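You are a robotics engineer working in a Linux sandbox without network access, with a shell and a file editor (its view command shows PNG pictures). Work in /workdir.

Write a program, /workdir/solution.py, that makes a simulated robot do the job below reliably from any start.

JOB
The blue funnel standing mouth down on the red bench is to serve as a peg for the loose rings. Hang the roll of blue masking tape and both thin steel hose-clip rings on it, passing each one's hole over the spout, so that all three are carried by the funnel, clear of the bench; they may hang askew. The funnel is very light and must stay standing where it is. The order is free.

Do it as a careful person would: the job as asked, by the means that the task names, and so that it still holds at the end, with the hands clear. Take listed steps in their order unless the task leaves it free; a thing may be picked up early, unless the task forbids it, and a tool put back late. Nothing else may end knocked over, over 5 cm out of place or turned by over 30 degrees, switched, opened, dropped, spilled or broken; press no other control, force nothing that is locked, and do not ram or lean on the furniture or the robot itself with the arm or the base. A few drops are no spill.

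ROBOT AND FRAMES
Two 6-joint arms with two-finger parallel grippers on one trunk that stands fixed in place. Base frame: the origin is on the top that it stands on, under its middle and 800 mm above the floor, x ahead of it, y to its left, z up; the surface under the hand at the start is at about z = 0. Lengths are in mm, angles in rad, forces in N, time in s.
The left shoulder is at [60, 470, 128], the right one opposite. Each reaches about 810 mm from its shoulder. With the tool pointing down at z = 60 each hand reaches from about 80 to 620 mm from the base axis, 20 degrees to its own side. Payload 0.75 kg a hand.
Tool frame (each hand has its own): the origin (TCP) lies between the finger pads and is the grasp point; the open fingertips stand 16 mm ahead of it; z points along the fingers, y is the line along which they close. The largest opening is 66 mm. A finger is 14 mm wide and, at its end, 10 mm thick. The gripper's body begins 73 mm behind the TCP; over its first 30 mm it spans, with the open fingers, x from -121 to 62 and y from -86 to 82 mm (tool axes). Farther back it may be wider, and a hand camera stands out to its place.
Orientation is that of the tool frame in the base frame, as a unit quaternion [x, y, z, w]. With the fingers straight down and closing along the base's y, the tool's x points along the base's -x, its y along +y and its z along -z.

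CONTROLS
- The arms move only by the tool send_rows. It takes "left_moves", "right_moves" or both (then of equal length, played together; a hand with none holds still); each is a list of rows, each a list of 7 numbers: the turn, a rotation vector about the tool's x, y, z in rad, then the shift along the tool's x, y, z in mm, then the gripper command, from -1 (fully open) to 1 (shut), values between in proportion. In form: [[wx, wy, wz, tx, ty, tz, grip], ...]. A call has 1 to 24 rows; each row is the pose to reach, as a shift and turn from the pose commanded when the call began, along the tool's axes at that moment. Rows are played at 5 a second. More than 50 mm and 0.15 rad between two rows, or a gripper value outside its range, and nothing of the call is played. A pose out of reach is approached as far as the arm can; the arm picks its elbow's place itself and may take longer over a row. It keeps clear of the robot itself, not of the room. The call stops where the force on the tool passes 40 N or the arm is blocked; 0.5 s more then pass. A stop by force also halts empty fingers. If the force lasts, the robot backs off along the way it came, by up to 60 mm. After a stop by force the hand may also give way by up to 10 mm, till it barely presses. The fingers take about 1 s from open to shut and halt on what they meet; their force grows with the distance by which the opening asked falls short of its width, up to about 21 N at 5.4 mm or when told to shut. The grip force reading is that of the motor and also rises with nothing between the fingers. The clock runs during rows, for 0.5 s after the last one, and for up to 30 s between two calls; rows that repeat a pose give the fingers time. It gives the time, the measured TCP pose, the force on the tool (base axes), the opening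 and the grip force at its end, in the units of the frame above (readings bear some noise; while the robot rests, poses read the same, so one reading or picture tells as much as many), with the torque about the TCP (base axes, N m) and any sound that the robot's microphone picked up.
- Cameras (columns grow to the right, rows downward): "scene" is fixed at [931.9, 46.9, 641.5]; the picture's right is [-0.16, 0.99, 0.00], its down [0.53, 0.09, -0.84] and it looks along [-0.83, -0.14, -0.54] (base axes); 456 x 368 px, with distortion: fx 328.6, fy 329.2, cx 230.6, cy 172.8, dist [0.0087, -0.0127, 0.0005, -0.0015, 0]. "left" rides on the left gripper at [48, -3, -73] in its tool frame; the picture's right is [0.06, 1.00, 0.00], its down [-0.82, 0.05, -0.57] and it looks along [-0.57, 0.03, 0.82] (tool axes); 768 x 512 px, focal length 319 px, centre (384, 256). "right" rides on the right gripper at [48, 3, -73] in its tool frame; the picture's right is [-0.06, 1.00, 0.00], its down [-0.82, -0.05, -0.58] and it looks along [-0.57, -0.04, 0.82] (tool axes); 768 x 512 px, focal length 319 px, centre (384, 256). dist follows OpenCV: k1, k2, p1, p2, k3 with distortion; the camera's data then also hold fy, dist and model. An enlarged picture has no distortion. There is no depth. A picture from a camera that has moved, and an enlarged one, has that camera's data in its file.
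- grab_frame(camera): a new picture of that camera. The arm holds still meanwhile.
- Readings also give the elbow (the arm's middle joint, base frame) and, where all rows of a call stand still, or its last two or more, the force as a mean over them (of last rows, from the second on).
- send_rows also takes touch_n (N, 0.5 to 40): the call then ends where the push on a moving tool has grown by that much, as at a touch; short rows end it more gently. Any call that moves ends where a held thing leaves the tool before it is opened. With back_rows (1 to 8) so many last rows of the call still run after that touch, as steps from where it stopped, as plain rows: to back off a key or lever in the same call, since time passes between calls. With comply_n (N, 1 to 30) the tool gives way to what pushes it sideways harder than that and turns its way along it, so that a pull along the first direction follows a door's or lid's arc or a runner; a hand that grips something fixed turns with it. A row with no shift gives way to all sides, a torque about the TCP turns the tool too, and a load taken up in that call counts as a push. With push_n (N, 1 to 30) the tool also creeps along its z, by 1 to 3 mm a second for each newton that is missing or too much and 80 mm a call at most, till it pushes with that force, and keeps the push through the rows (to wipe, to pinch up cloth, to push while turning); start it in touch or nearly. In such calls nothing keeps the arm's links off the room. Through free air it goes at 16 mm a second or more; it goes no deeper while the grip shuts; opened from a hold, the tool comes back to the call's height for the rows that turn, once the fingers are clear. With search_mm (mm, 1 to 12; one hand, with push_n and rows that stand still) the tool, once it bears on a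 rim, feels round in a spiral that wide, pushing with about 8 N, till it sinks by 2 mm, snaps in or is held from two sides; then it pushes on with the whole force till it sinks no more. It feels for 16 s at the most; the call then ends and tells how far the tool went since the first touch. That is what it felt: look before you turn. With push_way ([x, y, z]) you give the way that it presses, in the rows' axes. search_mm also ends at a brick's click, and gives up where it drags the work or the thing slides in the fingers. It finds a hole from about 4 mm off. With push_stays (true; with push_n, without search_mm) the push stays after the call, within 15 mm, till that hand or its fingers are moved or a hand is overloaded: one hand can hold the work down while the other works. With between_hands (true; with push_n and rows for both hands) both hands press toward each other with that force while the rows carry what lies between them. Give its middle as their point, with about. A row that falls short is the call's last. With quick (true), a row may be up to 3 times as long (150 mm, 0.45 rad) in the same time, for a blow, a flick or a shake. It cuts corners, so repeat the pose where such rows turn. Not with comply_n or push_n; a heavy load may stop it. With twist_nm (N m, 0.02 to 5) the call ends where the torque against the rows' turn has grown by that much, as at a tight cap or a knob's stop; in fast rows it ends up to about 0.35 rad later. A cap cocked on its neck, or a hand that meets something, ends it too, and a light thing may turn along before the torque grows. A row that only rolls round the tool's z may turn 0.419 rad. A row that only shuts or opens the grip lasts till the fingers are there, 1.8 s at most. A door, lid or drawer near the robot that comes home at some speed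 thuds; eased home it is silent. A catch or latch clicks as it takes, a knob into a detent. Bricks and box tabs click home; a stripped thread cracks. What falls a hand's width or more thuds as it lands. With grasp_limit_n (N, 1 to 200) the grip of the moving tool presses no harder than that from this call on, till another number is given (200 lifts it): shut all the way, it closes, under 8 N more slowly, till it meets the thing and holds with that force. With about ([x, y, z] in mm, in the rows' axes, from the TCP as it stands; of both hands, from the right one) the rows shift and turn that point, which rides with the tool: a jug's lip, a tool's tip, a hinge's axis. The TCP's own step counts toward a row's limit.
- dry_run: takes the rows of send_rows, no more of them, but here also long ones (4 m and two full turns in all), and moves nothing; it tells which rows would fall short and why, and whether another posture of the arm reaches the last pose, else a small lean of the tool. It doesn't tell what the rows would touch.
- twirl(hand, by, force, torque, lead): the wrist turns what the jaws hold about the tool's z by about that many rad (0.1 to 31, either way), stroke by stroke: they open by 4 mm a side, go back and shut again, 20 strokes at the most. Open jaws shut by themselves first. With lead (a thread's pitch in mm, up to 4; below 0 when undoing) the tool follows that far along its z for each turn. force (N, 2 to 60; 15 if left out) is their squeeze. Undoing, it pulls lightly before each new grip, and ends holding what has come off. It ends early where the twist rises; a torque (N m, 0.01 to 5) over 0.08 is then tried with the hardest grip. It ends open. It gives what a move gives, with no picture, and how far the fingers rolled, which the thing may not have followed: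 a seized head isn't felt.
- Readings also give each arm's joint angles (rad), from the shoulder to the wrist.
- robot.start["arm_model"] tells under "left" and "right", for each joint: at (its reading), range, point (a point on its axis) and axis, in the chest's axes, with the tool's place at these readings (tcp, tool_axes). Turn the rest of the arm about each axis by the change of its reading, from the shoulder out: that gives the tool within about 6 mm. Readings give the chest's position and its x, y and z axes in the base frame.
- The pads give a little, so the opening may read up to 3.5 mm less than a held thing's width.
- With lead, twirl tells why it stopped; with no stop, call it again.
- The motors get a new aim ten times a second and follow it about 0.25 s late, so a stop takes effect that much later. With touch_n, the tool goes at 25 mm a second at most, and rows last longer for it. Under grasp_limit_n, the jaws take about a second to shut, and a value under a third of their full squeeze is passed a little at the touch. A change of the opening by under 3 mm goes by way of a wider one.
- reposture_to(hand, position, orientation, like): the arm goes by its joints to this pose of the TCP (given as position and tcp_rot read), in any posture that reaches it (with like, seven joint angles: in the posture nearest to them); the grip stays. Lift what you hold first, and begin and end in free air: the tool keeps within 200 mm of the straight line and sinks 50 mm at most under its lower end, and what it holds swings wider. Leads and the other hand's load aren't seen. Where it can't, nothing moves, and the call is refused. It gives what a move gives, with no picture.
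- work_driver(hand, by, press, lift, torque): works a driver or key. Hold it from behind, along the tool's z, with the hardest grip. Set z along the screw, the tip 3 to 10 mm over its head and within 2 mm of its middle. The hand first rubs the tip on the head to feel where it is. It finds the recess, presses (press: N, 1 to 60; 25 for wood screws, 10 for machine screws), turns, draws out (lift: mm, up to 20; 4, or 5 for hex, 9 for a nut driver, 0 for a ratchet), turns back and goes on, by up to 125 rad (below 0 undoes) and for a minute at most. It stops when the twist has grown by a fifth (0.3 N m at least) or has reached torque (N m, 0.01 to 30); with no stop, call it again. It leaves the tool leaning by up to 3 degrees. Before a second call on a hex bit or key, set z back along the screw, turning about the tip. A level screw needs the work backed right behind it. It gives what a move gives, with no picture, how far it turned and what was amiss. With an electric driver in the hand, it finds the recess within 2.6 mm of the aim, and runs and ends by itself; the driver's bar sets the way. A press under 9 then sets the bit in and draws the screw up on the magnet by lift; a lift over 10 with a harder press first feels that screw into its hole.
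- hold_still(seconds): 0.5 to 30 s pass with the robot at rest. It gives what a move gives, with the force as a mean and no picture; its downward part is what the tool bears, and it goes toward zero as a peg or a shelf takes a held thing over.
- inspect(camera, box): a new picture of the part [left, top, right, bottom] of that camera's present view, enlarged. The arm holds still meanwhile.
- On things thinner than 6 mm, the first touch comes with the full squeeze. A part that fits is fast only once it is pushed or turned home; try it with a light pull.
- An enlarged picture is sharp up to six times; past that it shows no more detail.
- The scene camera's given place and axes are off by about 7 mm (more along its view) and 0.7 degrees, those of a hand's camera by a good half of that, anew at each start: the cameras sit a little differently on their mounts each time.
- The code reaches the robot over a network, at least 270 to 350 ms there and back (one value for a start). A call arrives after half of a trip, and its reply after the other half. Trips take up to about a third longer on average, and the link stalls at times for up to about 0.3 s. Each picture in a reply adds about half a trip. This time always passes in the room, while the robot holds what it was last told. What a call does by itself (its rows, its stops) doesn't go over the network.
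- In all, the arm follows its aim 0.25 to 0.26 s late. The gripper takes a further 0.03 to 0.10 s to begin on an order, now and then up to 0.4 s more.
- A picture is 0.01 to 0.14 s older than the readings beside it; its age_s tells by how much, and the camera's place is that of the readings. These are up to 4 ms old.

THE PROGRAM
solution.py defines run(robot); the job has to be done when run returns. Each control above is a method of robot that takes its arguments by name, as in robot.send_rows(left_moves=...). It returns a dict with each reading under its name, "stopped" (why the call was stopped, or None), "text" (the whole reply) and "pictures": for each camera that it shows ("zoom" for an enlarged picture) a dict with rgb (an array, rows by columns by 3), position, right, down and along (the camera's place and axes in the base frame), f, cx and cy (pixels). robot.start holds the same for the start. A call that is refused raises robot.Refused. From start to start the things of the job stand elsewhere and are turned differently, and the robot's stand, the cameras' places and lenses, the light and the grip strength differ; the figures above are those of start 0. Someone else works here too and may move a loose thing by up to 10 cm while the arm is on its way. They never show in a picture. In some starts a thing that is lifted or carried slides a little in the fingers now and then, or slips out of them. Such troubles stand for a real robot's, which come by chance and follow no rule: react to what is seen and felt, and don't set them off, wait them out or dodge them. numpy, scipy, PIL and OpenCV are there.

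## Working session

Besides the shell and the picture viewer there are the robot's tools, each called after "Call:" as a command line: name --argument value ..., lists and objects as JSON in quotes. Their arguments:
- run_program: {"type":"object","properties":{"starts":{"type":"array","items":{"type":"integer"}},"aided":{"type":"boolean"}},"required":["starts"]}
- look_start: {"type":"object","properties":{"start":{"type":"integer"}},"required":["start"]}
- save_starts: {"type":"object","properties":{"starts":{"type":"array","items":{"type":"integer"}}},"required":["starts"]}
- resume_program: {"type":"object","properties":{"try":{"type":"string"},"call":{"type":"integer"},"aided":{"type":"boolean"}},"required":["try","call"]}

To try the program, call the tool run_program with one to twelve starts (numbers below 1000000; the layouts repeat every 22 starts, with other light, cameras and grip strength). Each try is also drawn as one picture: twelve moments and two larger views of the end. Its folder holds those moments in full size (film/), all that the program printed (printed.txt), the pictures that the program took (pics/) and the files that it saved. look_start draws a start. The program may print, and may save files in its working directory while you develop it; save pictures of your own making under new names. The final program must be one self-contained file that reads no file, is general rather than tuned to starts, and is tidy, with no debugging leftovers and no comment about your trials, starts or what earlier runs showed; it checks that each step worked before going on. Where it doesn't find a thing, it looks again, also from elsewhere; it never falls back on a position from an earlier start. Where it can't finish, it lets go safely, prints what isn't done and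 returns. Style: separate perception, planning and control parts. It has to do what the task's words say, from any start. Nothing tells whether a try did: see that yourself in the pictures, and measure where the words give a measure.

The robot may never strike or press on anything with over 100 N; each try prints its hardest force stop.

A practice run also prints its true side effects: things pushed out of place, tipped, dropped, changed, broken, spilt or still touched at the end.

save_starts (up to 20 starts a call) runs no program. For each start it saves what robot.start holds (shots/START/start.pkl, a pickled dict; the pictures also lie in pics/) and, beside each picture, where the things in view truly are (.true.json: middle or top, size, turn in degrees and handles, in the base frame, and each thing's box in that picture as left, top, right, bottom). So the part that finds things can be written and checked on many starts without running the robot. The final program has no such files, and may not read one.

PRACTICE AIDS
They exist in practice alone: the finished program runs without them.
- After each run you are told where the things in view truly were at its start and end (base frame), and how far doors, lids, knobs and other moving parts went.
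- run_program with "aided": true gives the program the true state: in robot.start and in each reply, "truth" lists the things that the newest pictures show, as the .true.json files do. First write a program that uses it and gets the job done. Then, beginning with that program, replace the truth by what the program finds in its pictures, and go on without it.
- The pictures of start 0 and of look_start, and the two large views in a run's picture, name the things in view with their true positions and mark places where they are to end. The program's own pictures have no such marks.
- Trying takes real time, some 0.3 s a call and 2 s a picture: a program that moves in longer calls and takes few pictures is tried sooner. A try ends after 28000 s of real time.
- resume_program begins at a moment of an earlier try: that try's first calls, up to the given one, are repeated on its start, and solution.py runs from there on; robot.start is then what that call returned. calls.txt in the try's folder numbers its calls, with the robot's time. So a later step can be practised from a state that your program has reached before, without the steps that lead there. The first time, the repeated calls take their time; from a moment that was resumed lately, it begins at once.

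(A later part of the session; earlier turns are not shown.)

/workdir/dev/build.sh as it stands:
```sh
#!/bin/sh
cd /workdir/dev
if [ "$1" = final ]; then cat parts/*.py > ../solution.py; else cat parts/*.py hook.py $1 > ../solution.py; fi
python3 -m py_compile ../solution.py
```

```bash
cd /workdir/dev; cat parts/50_job.py; cat hook.py
```

```text
# =============================================================================
# The job
# =============================================================================

ATTEMPTS = 7                         # for each ring
APPROACH = ((45, 40), (22, 15), (0, 12))   # stages: (distance short of the grasp, how far off the ring may be)


class Bench:
    """What is known of the things on the bench."""

    def __init__(self, shoulders):
        self.fixtures = fixtures(shoulders)
        self.clutter = ClutterMap()
        self.funnel = None           # the middle of its foot
        self.loose = {TAPE: [], CLIP: []}
        self.hung = {TAPE: 0, CLIP: 0}

    @property
    def tip(self):
        return self.funnel + SPOUT_TOP * UP

    def missing(self, kind):
        return kind.wanted - self.hung[kind]

    def note_spout(self, view, slack):
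        """Places the funnel by its spout's tip, if that shows within slack of where it was."""
        tip, eye = find_spout(view, self.tip, slack), view.camera.place
        if tip is not None:
            self.funnel = (eye + (tip - eye) * (eye[2] - SPOUT_TOP) / (eye[2] - tip[2])) * FLAT
        return tip is not None

    def on_funnel(self, ring):
        return self.funnel is not None and level_distance(ring.place, self.funnel) < 55

    def recall(self, kind, ring):
        """The known rings that are this one."""
        return [other for other in self.loose[kind] if level_distance(other.place, ring.place) < 40]

    def forget(self, kind, ring):
        self.loose[kind] = [other for other in self.loose[kind] if other not in self.recall(kind, ring)]

    def remember(self, kind, ring):
        ring = best_of([ring, *self.recall(kind, ring)])
        self.forget(kind, ring)
        self.loose[kind].append(ring)

    def foreseen(self):
        """The bench as it will be with the tape and a clip on the funnel."""
        later = copy(self)
        later.loose, later.hung = {TAPE: [], CLIP: self.loose[CLIP]}, {TAPE: 1, CLIP: 1}
        return later

    def obstacles(self, place, radius):
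        """All but the thing that stands at this place."""
        solids = [(self.funnel, FUNNEL, FIRM), (self.funnel, FUNNEL_TAB, 1.0)]
        solids += [(self.funnel, kind.hung_shape, FIRM) for kind, count in self.hung.items() if count]
        solids += [(ring.place * FLAT, ((kind.outer, 0.0), (kind.outer, kind.height)), 2.0)
                   for kind, rings in self.loose.items() for ring in rings]
        solids = [solid for solid in solids if level_distance(solid[0], place) > 20]
        return Obstacles(self.fixtures + solids, self.clutter, place, radius)


class Job:
    """Hangs the rings one after the other; after any setback it lets go and starts that ring anew."""

    def __init__(self, robot):
        self.hands = [Hand(robot, side) for side in ("left", "right")]
        self.hand = self.hands[0]
        self.bench = Bench([hand.shoulder for hand in self.hands])
        self.hold = None             # the ring in the fingers
        self.taken_from = None       # the tool's pose when it took that ring
        self.failed_holds = 0
        self.failed = []             # (place, yaw) of the grasps that did not get their ring

    # ---- searching ----------------------------------------------------------

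    def look_closely(self, kind, ring, slack):
        """The ring in an enlarged picture, if it is within slack of where it was."""
        found = kind.find(self.hand.look(ring.place, kind.outer + slack + 10), ring.place, slack)
        return best_of(other for other in found if level_distance(other.place, ring.place) < slack)

    def scan(self):
        """Notes what the hand sees from where it is; doubtful rings get a closer look."""
        bench, view = self.bench, self.hand.look()
        bench.clutter.add(view)
        funnel = find_funnel(view, view.bench_point(), 300)
        if funnel:
            bench.funnel = funnel.place * FLAT
        elif bench.funnel is not None:
            bench.note_spout(view, 40)
        for kind in filter(bench.missing, bench.loose):
            for ring in kind.find(view, view.bench_point(), 260):
                if ring.support < 0.65 and not bench.on_funnel(ring) and not bench.recall(kind, ring):
                    ring = self.look_closely(kind, ring, 15)
                if ring and ring.support > 0.42 and not bench.on_funnel(ring):
                    bench.remember(kind, ring)
        return view

    def survey(self, lookouts, enough=lambda: False):
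        hand, views = self.hand, []
        for lookout in lookouts:
            if not enough():
                hand.travel(station(hand.shoulder, *lookout))
                views.append(self.scan())
        return views

    def use(self, hand):
        """Works with this hand from now on. At its first use it surveys its side of the bench."""
        if hand is not self.hand:
            self.park()
            self.hand = hand
        if hand.mount_error is None:
            hand.mount_error = mount_error(self.survey(LOOKOUTS)[::-1], hand.pose, hand.opening)

    def search(self, enough):
        """Looks from here, then from all lookouts of both hands, until enough() holds."""
        if not enough():
            self.scan()
        for hand in sorted(self.hands, key=lambda other: other is not self.hand):
            if not enough():
                surveyed = hand.mount_error is not None
                self.use(hand)
                self.survey(LOOKOUTS[::-1] * surveyed + MORE_LOOKOUTS, enough)
        return enough()

    def inspect_funnel(self, kind):
        """Finds the spout from above and counts the rings of this kind that hang round it."""
        hand, bench, count = self.hand, self.bench, None
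        seat = seat_height(kind.hole)
        for pose in overlooks(hand.shoulder, bench.tip):
            hand.travel(pose)
            view = hand.look(bench.tip - 50 * UP, 80)
            if not bench.note_spout(view, 40):
                bench.note_spout(hand.look(), 130)
                continue
            count = count_hung(view, kind.hung_outlines, bench.funnel, kind.hole,
                               seat + kind.height * np.arange(kind.wanted), bench.hung[kind] + 1)
            if count > bench.hung[kind]:
                break
        if count is None:
            raise Setback("the funnel is not seen standing")
        return count

    # ---- picking ------------------------------------------------------------

    def grasps(self, hand, kind, ring):
        """As (cost, grasp); those like one that failed at this place cost more."""
        yaws = [yaw for place, yaw in self.failed if level_distance(place, ring.place) < 30]
        ranked = rank_grasps(hand.shoulder, kind, ring, self.bench.obstacles(ring.place * FLAT, kind.outer))
        return [(cost + sum(3 * crowding(abs(np.sin(grasp.yaw - yaw)), 0.7) for yaw in yaws), grasp)
                for cost, grasp in ranked]

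    def choose_hand(self, kind, ring):
        def cost(hand):
            if not any(overlooks(hand.shoulder, self.bench.tip)):
                return np.inf
            return min((cost for cost, _ in self.grasps(hand, kind, ring)), default=1e3) + 1.2 * (hand is not self.hand)

        return min(self.hands, key=cost)

    def choose_grasp(self, kind, ring, near=None):
        """The best grasp that the arm can reach; once at the ring, preferably one near the last."""
        hand, ranked = self.hand, self.grasps(self.hand, kind, ring)
        if near:
            ranked = [(cost + 0.3 * abs(wrap(grasp.yaw - near.yaw)), grasp) for cost, grasp in ranked]
        for grasp in cheapest(ranked)[:30]:
            goal = grasp.aim(hand.pose, ring) if near else grasp.pose(ring.place * FLAT)
            room = hand.room_at(goal.shifted(2 * UP), hand.way_to(backed_off(goal, HOVER)), np.arange(-12.0, 17.0, 2.0))
            if np.isfinite(room):
                return replace(grasp, room=room)
        raise Setback(f"there is no way to take the {kind.name}")

    def look_again(self, kind, ring, slack):
        ring = self.look_closely(kind, ring, slack)
        if ring is None:
            raise Setback(f"the {kind.name} is not where it was")
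        return ring

    def look_with_funnel(self, kind, ring):
        """Finds the ring and the funnel in one picture, so that the gap between them is known well."""
        for pose in overlooks(self.hand.shoulder, (ring.place + self.bench.tip) / 2):
            self.hand.travel(pose)
            if self.bench.note_spout(self.hand.look(), 40):
                seen = self.look_closely(kind, ring, 40)
                if seen:
                    return seen
        return ring

    def hover_over(self, kind, ring):
        """Takes the hand to where its approach begins; gives the grasp, and the ring as seen from there."""
        hand, bench = self.hand, self.bench
        by_funnel = level_distance(ring.place, bench.funnel) < 160
        if by_funnel:
            ring = self.look_with_funnel(kind, ring)
        grasp = self.choose_grasp(kind, ring)
        hand.travel(backed_off(grasp.pose(ring.place * FLAT), HOVER))
        bench.clutter.add(hand.look())
        seen = self.look_again(kind, ring, 32 if by_funnel else 50)
        if by_funnel:                # the arm's error in this posture shifts both alike
            bench.funnel = bench.funnel + (seen.place - ring.place) * FLAT
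        grasp = self.choose_grasp(kind, seen, near=grasp)
        hand.set_opening(kind.opening)
        hover = grasp.stage(hand.shoulder, grasp.aim(hand.pose, seen), HOVER)
        if (separation(hand.pose, hover) > [50, 0.4]).any():
            hand.travel(hover)
        else:
            hand.move(hover)
        return grasp, seen

    def approach(self, grasp, ring):
        """Comes down round the ring in stages, aiming anew from a picture at each; gives the ring."""
        hand, kind = self.hand, grasp.kind
        for back, slack in APPROACH:
            ring = self.look_again(kind, ring, slack)
            hand.move(grasp.stage(hand.shoulder, grasp.aim(hand.pose, ring), back), step=15, tolerance=2.5 + back / 10)
        for _ in range(2):
            ring = self.look_again(kind, ring, 12)
            goal = grasp.aim(hand.pose, ring)
            if separation(hand.pose, goal)[0] < 3.5 or hand.pressing and grasp.can_close(hand.pose, ring):
                break
            if grasp.room < ARM_LAG + 4:
                hand.edge_in(goal)
            else:
                hand.move(goal.shifted(4 * UP * hand.pressing), tolerance=2.5)
        if not grasp.can_close(hand.pose, ring):
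            raise Setback(f"the fingers do not get round the {kind.name}")
        return ring

    def pick(self, kind, ring):
        """Takes the ring off the bench, and checks how it is held."""
        self.use(self.choose_hand(kind, ring))
        hand = self.hand
        self.bench.forget(kind, ring)
        grasp, ring = self.hover_over(kind, ring)
        self.failed.append((ring.place, grasp.yaw))
        ring = self.approach(grasp, ring)
        held = hand.pose.inverse() @ ring.pose
        self.taken_from = hand.pose
        self.hold = Hold(kind, held.shifted([0.0, grasp.offset - held.place[1], 0.0]))
        hand.set_opening(kind.widths[0] - 4)
        hand.move(toward(hand.shoulder, backed_off(hand.pose, 35), min(grasp.room - 15, 0)), step=10)
        self.check_hold()
        self.failed.pop()
        if self.hold.bite < 3 and self.failed_holds < 2:
            self.failed_holds += 1
            raise Setback(f"the {kind.name} is held only by its edge")

    def holds_something(self):
        return self.hold is not None and self.hold.kind.widths[0] < self.hand.opening < self.hold.kind.widths[1]

    def check_hold(self, view=None):
        """Measures how the ring sits in the fingers now."""
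        hand, kind = self.hand, self.hold.kind
        if not self.holds_something():
            raise Setback(f"the {kind.name} is not in the fingers")
        view = view or hand.look(hand.pose.to_base(self.hold.middle), kind.outer + 15)
        ring = find_held(view, kind.circles, hand.pose @ self.hold.pinch, hand.pose @ self.hold.ring)
        if ring is None:
            raise Setback(f"the {kind.name} is not seen in the fingers")
        self.hold = Hold(kind, hand.pose.inverse() @ ring.pose)

    # ---- hanging ------------------------------------------------------------

    def release_depth(self):
        """How far under the spout's tip the held ring's middle is to be let go."""
        kind = self.hold.kind
        return SPOUT_TOP - seat_height(kind.hole) - kind.height / 2 - kind.drop - CLIP_HEIGHT * self.bench.hung[CLIP]

    def choose_carry(self):
        hand, bench = self.hand, self.bench
        obstacles = bench.obstacles(bench.funnel, TAPE_OUTER + 20)
        for axes in cheapest(rank_carries(hand.shoulder, self.hold, bench.tip, self.release_depth(), obstacles))[:15]:
            high, low = (self.hold.tool_for(axes, bench.tip + rise * UP) for rise in (60, -self.release_depth()))
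            if all(hand.reachable(hand.way_to(high), [low])):
                return axes
        raise Setback(f"the {self.hold.kind.name} cannot be brought over the spout as it is held")

    def carry_to_spout(self):
        """Takes the ring to where the spout's tip shows below it; gives the tool's axes."""
        hand, bench, misses = self.hand, self.bench, 0
        for _ in range(5):
            axes = self.choose_carry()
            planned = self.hold.askew(axes)
            offset = vantages(hand.lens, self.hold, hand.opening, axes, 50 + self.hold.kind.height / 2, 28)[misses]
            hand.travel(self.hold.tool_for(axes, bench.tip + offset), step=30)
            view = hand.look()
            self.check_hold(view)
            if not bench.note_spout(view, 130 if misses else 50):
                misses += 1
            elif self.hold.askew(axes) < planned + 0.15:
                return axes
        raise Setback("the spout is not seen")

    def check_ring_and_spout(self, tip, slack):
        """Measures both in one picture; gives the tip, or None where it does not show."""
        hand = self.hand
        middle = hand.pose.to_base(self.hold.middle)
        view = hand.look(middle, max(self.hold.kind.outer + 20, level_distance(middle, tip) + slack + 10))
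        self.check_hold(view)
        return find_spout(view, tip, slack)

    def close_in(self, axes, tip):
        """Brings the ring close over the tip, to where that shows, and measures both; gives the tip."""
        hand, kind = self.hand, self.hold.kind
        for choice in range(4):
            height = kind.height / 2 + kind.outer * np.sin(self.hold.askew(axes)) + 14
            offset = vantages(hand.lens, self.hold, hand.opening, axes, height, 18)[choice]
            hand.move(self.hold.tool_for(axes, tip + offset), step=12, tolerance=4)
            seen = self.check_ring_and_spout(tip, 20)
            if seen is not None:
                hand.move(self.hold.tool_for(axes, seen + (height - 6) * UP), step=8, tolerance=2.5)
                return seen
        raise Setback("the spout is not where it was")

    def hang(self):
        """Passes the held ring over the spout, lowers it nearly to its seat and lets it go."""
        hand, kind = self.hand, self.hold.kind
        axes = self.carry_to_spout()
        tip = self.close_in(axes, self.bench.tip)
        hand.move(self.hold.tool_for(axes, tip - (kind.height / 2 + 4) * UP), step=10, tolerance=2.5)
        seen = self.check_ring_and_spout(tip, 10)
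        tip = tip if seen is None else seen
        if level_distance(hand.pose.to_base(self.hold.middle), tip) > kind.hole - FUNNEL[-1][0]:
            raise Setback(f"the {kind.name} is not round the spout")
        hand.move(self.hold.tool_for(axes, tip - self.release_depth() * UP), step=8)
        self.let_go()

    # ---- letting go ---------------------------------------------------------

    def let_go(self):
        hand = self.hand
        if self.hold:
            hand.set_opening(max(self.hold.kind.letting_go, hand.opening + 6))
            self.hold = None
        hand.rise()
        hand.set_opening(MAX_OPENING)

    def put_down(self):
        """Lays the held ring on a clear spot, and lets it go."""
        hand, hold = self.hand, self.hold
        near = self.taken_from.to_base(hold.middle) * FLAT
        ranked = rank_rests(hand.shoulder, hold, near, self.bench.obstacles(near, hold.kind.outer))
        rest = cheapest(ranked + [(1e3, self.taken_from)])[0]
        hand.travel(backed_off(rest, HOVER), step=30)
        hand.move(backed_off(rest, 30), step=15)
        hand.move(rest, step=10)
        self.bench.remember(hold.kind, Sighting(upright(rest.to_base(hold.middle) * FLAT), 0.5))
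        self.let_go()

    def recover(self):
        """Leaves the hand empty, open and high, whatever it was doing."""
        for _ in range(3):
            try:
                return self.put_down() if self.holds_something() else self.let_go()
            except Setback as setback:
                print(f"While letting go: {setback}.")
        return self.let_go()

    def park(self):
        self.hand.travel(station(self.hand.shoulder, *PARKING))

    # ---- the whole job ------------------------------------------------------

    def urgency(self, ring):
        """Rings near the funnel come first, while it is slimmer; those that gave trouble come last."""
        failures = sum(level_distance(place, ring.place) < 30 for place, _ in self.failed)
        return level_distance(ring.place, self.bench.funnel) + 200 * (failures - ring.support)

    def hang_next(self, kind):
        """One attempt at hanging a ring of this kind; False if none is missing or to be found."""
        bench = self.bench
        if not bench.missing(kind):
            return False
        found = self.search(lambda: bench.loose[kind])
        if found:
            self.pick(kind, min(found, key=self.urgency))
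            self.hang()
        else:
            self.use(min(self.hands, key=lambda hand: level_distance(hand.shoulder, bench.funnel)))
        count = self.inspect_funnel(kind)
        if count > bench.hung[kind]:
            bench.hung[kind] = count
        elif found:
            raise Setback(f"the {kind.name} is not seen on the funnel")
        return bool(found)

    def hemmed_in(self, ring):
        """Whether this clip would be much harder to take with the other rings on the funnel."""
        now, later = (min(cost for hand in self.hands for cost, _ in
                          rank_grasps(hand.shoulder, CLIP, ring, bench.obstacles(ring.place * FLAT, CLIP.outer)))
                      for bench in (self.bench, self.bench.foreseen()))
        return later > now + 3

    def free_next(self):
        """One attempt at moving a hemmed-in clip to a clear spot; False if there is none."""
        loose = self.bench.loose
        self.search(lambda: len(loose[CLIP]) >= CLIP.wanted)
        ring = next(filter(self.hemmed_in, loose[CLIP]), None)
        if ring:
            self.pick(CLIP, ring)
            self.put_down()
        return ring is not None

    def repeat(self, attempt, times):
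        """Makes the attempt again and again, till it tells that there is nothing left for it."""
        for _ in range(times):
            try:
                if not attempt():
                    break
            except Setback as setback:
                print(f"Trying again: {setback}.")
                self.recover()

    def run(self):
        bench = self.bench
        try:
            self.use(self.hand)
            if self.search(lambda: bench.funnel is not None):
                self.repeat(self.free_next, ATTEMPTS)
                for kind in (TAPE, CLIP):
                    self.repeat(partial(self.hang_next, kind), ATTEMPTS * kind.wanted)
            else:
                print("The funnel was not found.")
            self.park()
        except Setback as setback:
            print(f"Giving up: {setback}.")
        for kind in bench.hung:
            state = "Not done" if bench.missing(kind) else "Done"
            print(f"{state}: {kind.name}, {bench.hung[kind]} of {kind.wanted} seen hanging on the funnel.")


def run(robot):
    Job(robot).run()


# ---------------- development hook (not part of the final program) ----------------
import pickle as _pickle, builtins as _b, traceback as _tb, time as _time
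np.set_printoptions(precision=1, suppress=True, linewidth=220)
_LOG = open('log.txt', 'a')
_S = dict(n=0, t=0.0, truth={}, data=[], hand=None)
def log(*a): _b.print(*a, file=_LOG, flush=True)
def print(*a):
    log('PRINT', *a); _b.print(*a)
def _truth(r):
    for n in ('funnel', 'masking tape', 'hose clip'):
        ts = [t for t in (r.get('truth') or []) if t['name'] == n]
        if ts:
            s = ' '.join('%s t%.0f' % (np.array(t['centre'], float), t.get('tilt', 0)) for t in ts)
            v = np.array([[*t['centre'], t.get('tilt', 0)] for t in ts], float); o = _S['truth'].get(n)
            if o is None or o.shape != v.shape or np.abs(o - v).max() > 1.5: log('      truth', n, s); _S['truth'][n] = v
class _Robot:
    def __init__(s, robot): s._r = robot; s.start = robot.start; s.Refused = robot.Refused; s.n = 0; _truth(robot.start)
    def __getattr__(s, name):
        f = getattr(s._r, name)
        def call(**kw):
            s.n += 1
            r = f(**kw)
            if name == 'send_rows':
                side = 'left' if 'left_moves' in kw else 'right'
                rows = kw[side + '_moves']
                log('  #%d rows %s n=%d d=%s t=%.1f p=%s w=%.1f F=%s %s' % (s.n, side[0], len(rows), np.array(rows[-1][3:6]), r['time'], np.array(r[side + '_position']), r[side + '_gripper_width'], np.array(r[side + '_force']).round(), r['stopped'] or ''))
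                if r['stopped'] or 'sound' in r['text'].lower() or 'short' in r['text']: log('    TEXT', [l[:260] for l in r['text'].split('\n') if not l.startswith(('left_', 'right_', 'chest', 'time', 'left joints', 'right joints', 'stops so', 'stopped'))])
            elif name == 'reposture_to': log('  #%d reposture' % s.n, np.array(kw['position']), np.array(r[kw['hand'] + '_position']), r['stopped'])
            elif name == 'dry_run':
                if 'fall short' in r['text']: log('  #%d dry' % s.n, r['text'][:130].replace('\n', ' '))
            _truth(r); _S['time'] = r.get('time', _S.get('time'))
            for k, c in (r.get('pictures') or {}).items(): _S['last'] = c
            return r
        return call
_look = Hand.look
def _look2(self, *a, **k):
    v = _look(self, *a, **k)
    v.index = len(_S['data']); _S['hand'] = self
    _S['data'].append(dict(cam=_S['last'], p=self.pose.place, R=self.pose.axes, w=self.opening, mount=self.mount_error, fits=[], call=self.robot.n))
    log('  #%d look %d %s' % (self.robot.n, v.index, 'zoom' if a else ''))
    return v
Hand.look = _look2
def _rel(p):
    return _S['hand'].pose.to_local(p) if _S['hand'] else p
_fit = fit_outlines
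def fit_outlines(view, fn, *a, **k):
    s = _fit(view, fn, *a, **k)
    if hasattr(view, 'index'): _S['data'][view.index]['fits'].append((fn.__name__, s.pose.place, s.pose.axes, s.support))
    return s
_fc = fit_circles
def fit_circles(view, circles, *a, **k):
    s = _fc(view, circles, *a, **k)
    if hasattr(view, 'index'): _S['data'][view.index]['fits'].append(('tape_circ' if circles[0][0] > 40 else 'clip_circ', s.pose.place, s.pose.axes, s.support))
    return s
def _say(tag, s):
    log('     fit %s s=%.2f at %s tilt %s | in tool %s %s' % (tag, s.support, s.place, np.degrees(s.axis[:2]), _rel(s.place), np.degrees((s.axis @ _S['hand'].pose.axes)[:2])))
def _finder(tag, f):
    def g(*a, **k):
        r = f(*a, **k)
        if isinstance(r, np.ndarray): log('     fit spout at', r, '| in tool', _rel(r))
        else:
            for s in (r if isinstance(r, list) else [r] if r else []): _say(tag, s)
        return r
    return g
for _k in (TAPE, CLIP): object.__setattr__(_k, 'find', _finder(_k.name[-4:], _k.find))
find_funnel, find_held, find_spout = _finder('funnel', find_funnel), _finder('held', find_held), _finder('spout', find_spout)
def _wrap(name):
    f = getattr(Job, name)
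    def g(self, *a, **k):
        t = _time.process_time()
        log('>', name, *[getattr(x, 'name', None) or getattr(x, 'side', '') for x in a])
        r = f(self, *a, **k)
        log('<', name, ('yaw %.2f pitch %.2f off %d room %.0f' % (r.yaw, r.pitch, r.offset, r.room)) if isinstance(r, Grasp) else r if isinstance(r, int) else '', 'cpu %.1f' % (_time.process_time() - t))
        return r
    setattr(Job, name, g)
for _n in ('survey', 'choose_grasp', 'pick', 'carry_to_spout', 'close_in', 'let_go', 'put_down', 'inspect_funnel', 'hemmed_in', 'look_with_funnel'):
    if hasattr(Job, _n): _wrap(_n)
_follow = Hand.follow
def _follow2(self, path):
    r = _follow(self, path)
    log('     err', self.pose.place - path[-1].place, np.degrees(rotvec_of(self.pose.axes @ path[-1].axes.T)))
    return r
Hand.follow = _follow2
_cc = Grasp.can_close
def _cc2(self, tool, ring):
    off = self.aim(tool, ring).place - tool.place
    log('     can_close off %.1f %.1f %.1f' % (off @ heading(self.yaw), off @ tool.axes[:, 1], off[2]))
    return _cc(self, tool, ring)
Grasp.can_close = _cc2
_run = run
def run(robot):
    try: _run(_Robot(robot))
    except BaseException:
        log(_tb.format_exc()); raise
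    finally:
        for d in _S['data']:
            d['cam'] = dict(d['cam']); d['cam']['rgb'] = cv2.imencode('.png', d['cam']['rgb'])[1]
        log('END t', _S.get('time'), 'mount', _S['hand'] and _S['hand'].mount_error)
        _pickle.dump(_S['data'], open('data.pkl', 'wb'))
```

```bash
cd /workdir/dev; ./build.sh; sed -n 135,160p ../runs/029_start25/log.txt | cut -c1-220
```

```text
  #58 rows l n=8 d=[-4.9 -2.7 68.3] t=139.1 p=[271.1 434.2  73.8] w=46.1 F=[ 2. -1.  7.] 
     err [ 0.2 -0.3  2.5] [ 0.  -0.5 -0.1]
  #59 look 21 zoom
     fit tape s=0.70 at [253.7 486.    2.5] tilt [-1.6 -3.8] | in tool [ 0.5 50.5 73.8] [-1.2  0.2]
  #60 rows l n=4 d=[-0.6  1.6 25.7] t=141.5 p=[272.5 437.7  47.9] w=46.1 F=[ 3. -2.  6.] 
     err [-0.  -0.2  0.2] [ 0.1 -0.1  0.2]
  #61 look 22 zoom
     fit tape s=0.63 at [253.2 484.5   1.7] tilt [-1.7 -3.4] | in tool [ 1.5 48.4 48.5] [-0.3  0.5]
  #62 rows l n=4 d=[-0.3  0.9 22. ] t=144.0 p=[273.1 439.3  27.6] w=46.1 F=[ 2. -2.  7.] 
     err [-0.2 -0.5  2. ] [-0.2 -0.1  0.1]
  #63 look 23 zoom
     fit tape s=0.50 at [252.  483.3   1.2] tilt [-1.4 -3.3] | in tool [ 2.7 47.5 27.8] [-0.2 -0.2]
     can_close off -0.2 0.4 -1.9
  #64 rows l n=3 d=[0. 0. 0.] t=146.7 p=[272.8 440.   26.6] w=17.9 F=[ 1. -1.  8.] 
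      truth masking tape [250. 482.  13.] t1
  #65 rows l n=7 d=[ -2.4  -6.9 -44.8] t=148.9 p=[271.6 434.1  62.1] w=8.0 F=[  0.   1. -10.] 
      truth masking tape [248. 476.  13.] t0
     err [-0.2 -3.9  0.6] [ 0.1  0.  -0.8]
PRINT Trying again: the roll of tape is not in the fingers.
> let_go
  #66 rows l n=3 d=[0. 0. 0.] t=150.8 p=[272.1 433.1  63.2] w=26.2 F=[-1. -2. -9.] 
  #67 rows l n=13 d=[  1.6  -4.1 -92.3] t=154.3 p=[268.9 424.9 153.5] w=26.2 F=[-0.  0. -9.] 
     err [-0.7 -3.5  0.5] [ 0.1  0.1 -1.3]
  #68 rows l n=5 d=[ -1.9   1.7 -47.1] t=156.2 p=[268.  425.1 200.5] w=26.2 F=[ 1.  0. -9.] 
     err [-0.9  0.2  0.5] [-0.  -0.   0.1]
  #69 rows l n=3 d=[0. 0. 0.] t=158.3 p=[268.3 424.1 201.3] w=66.0 F=[ 0.  0. -7.] 
```

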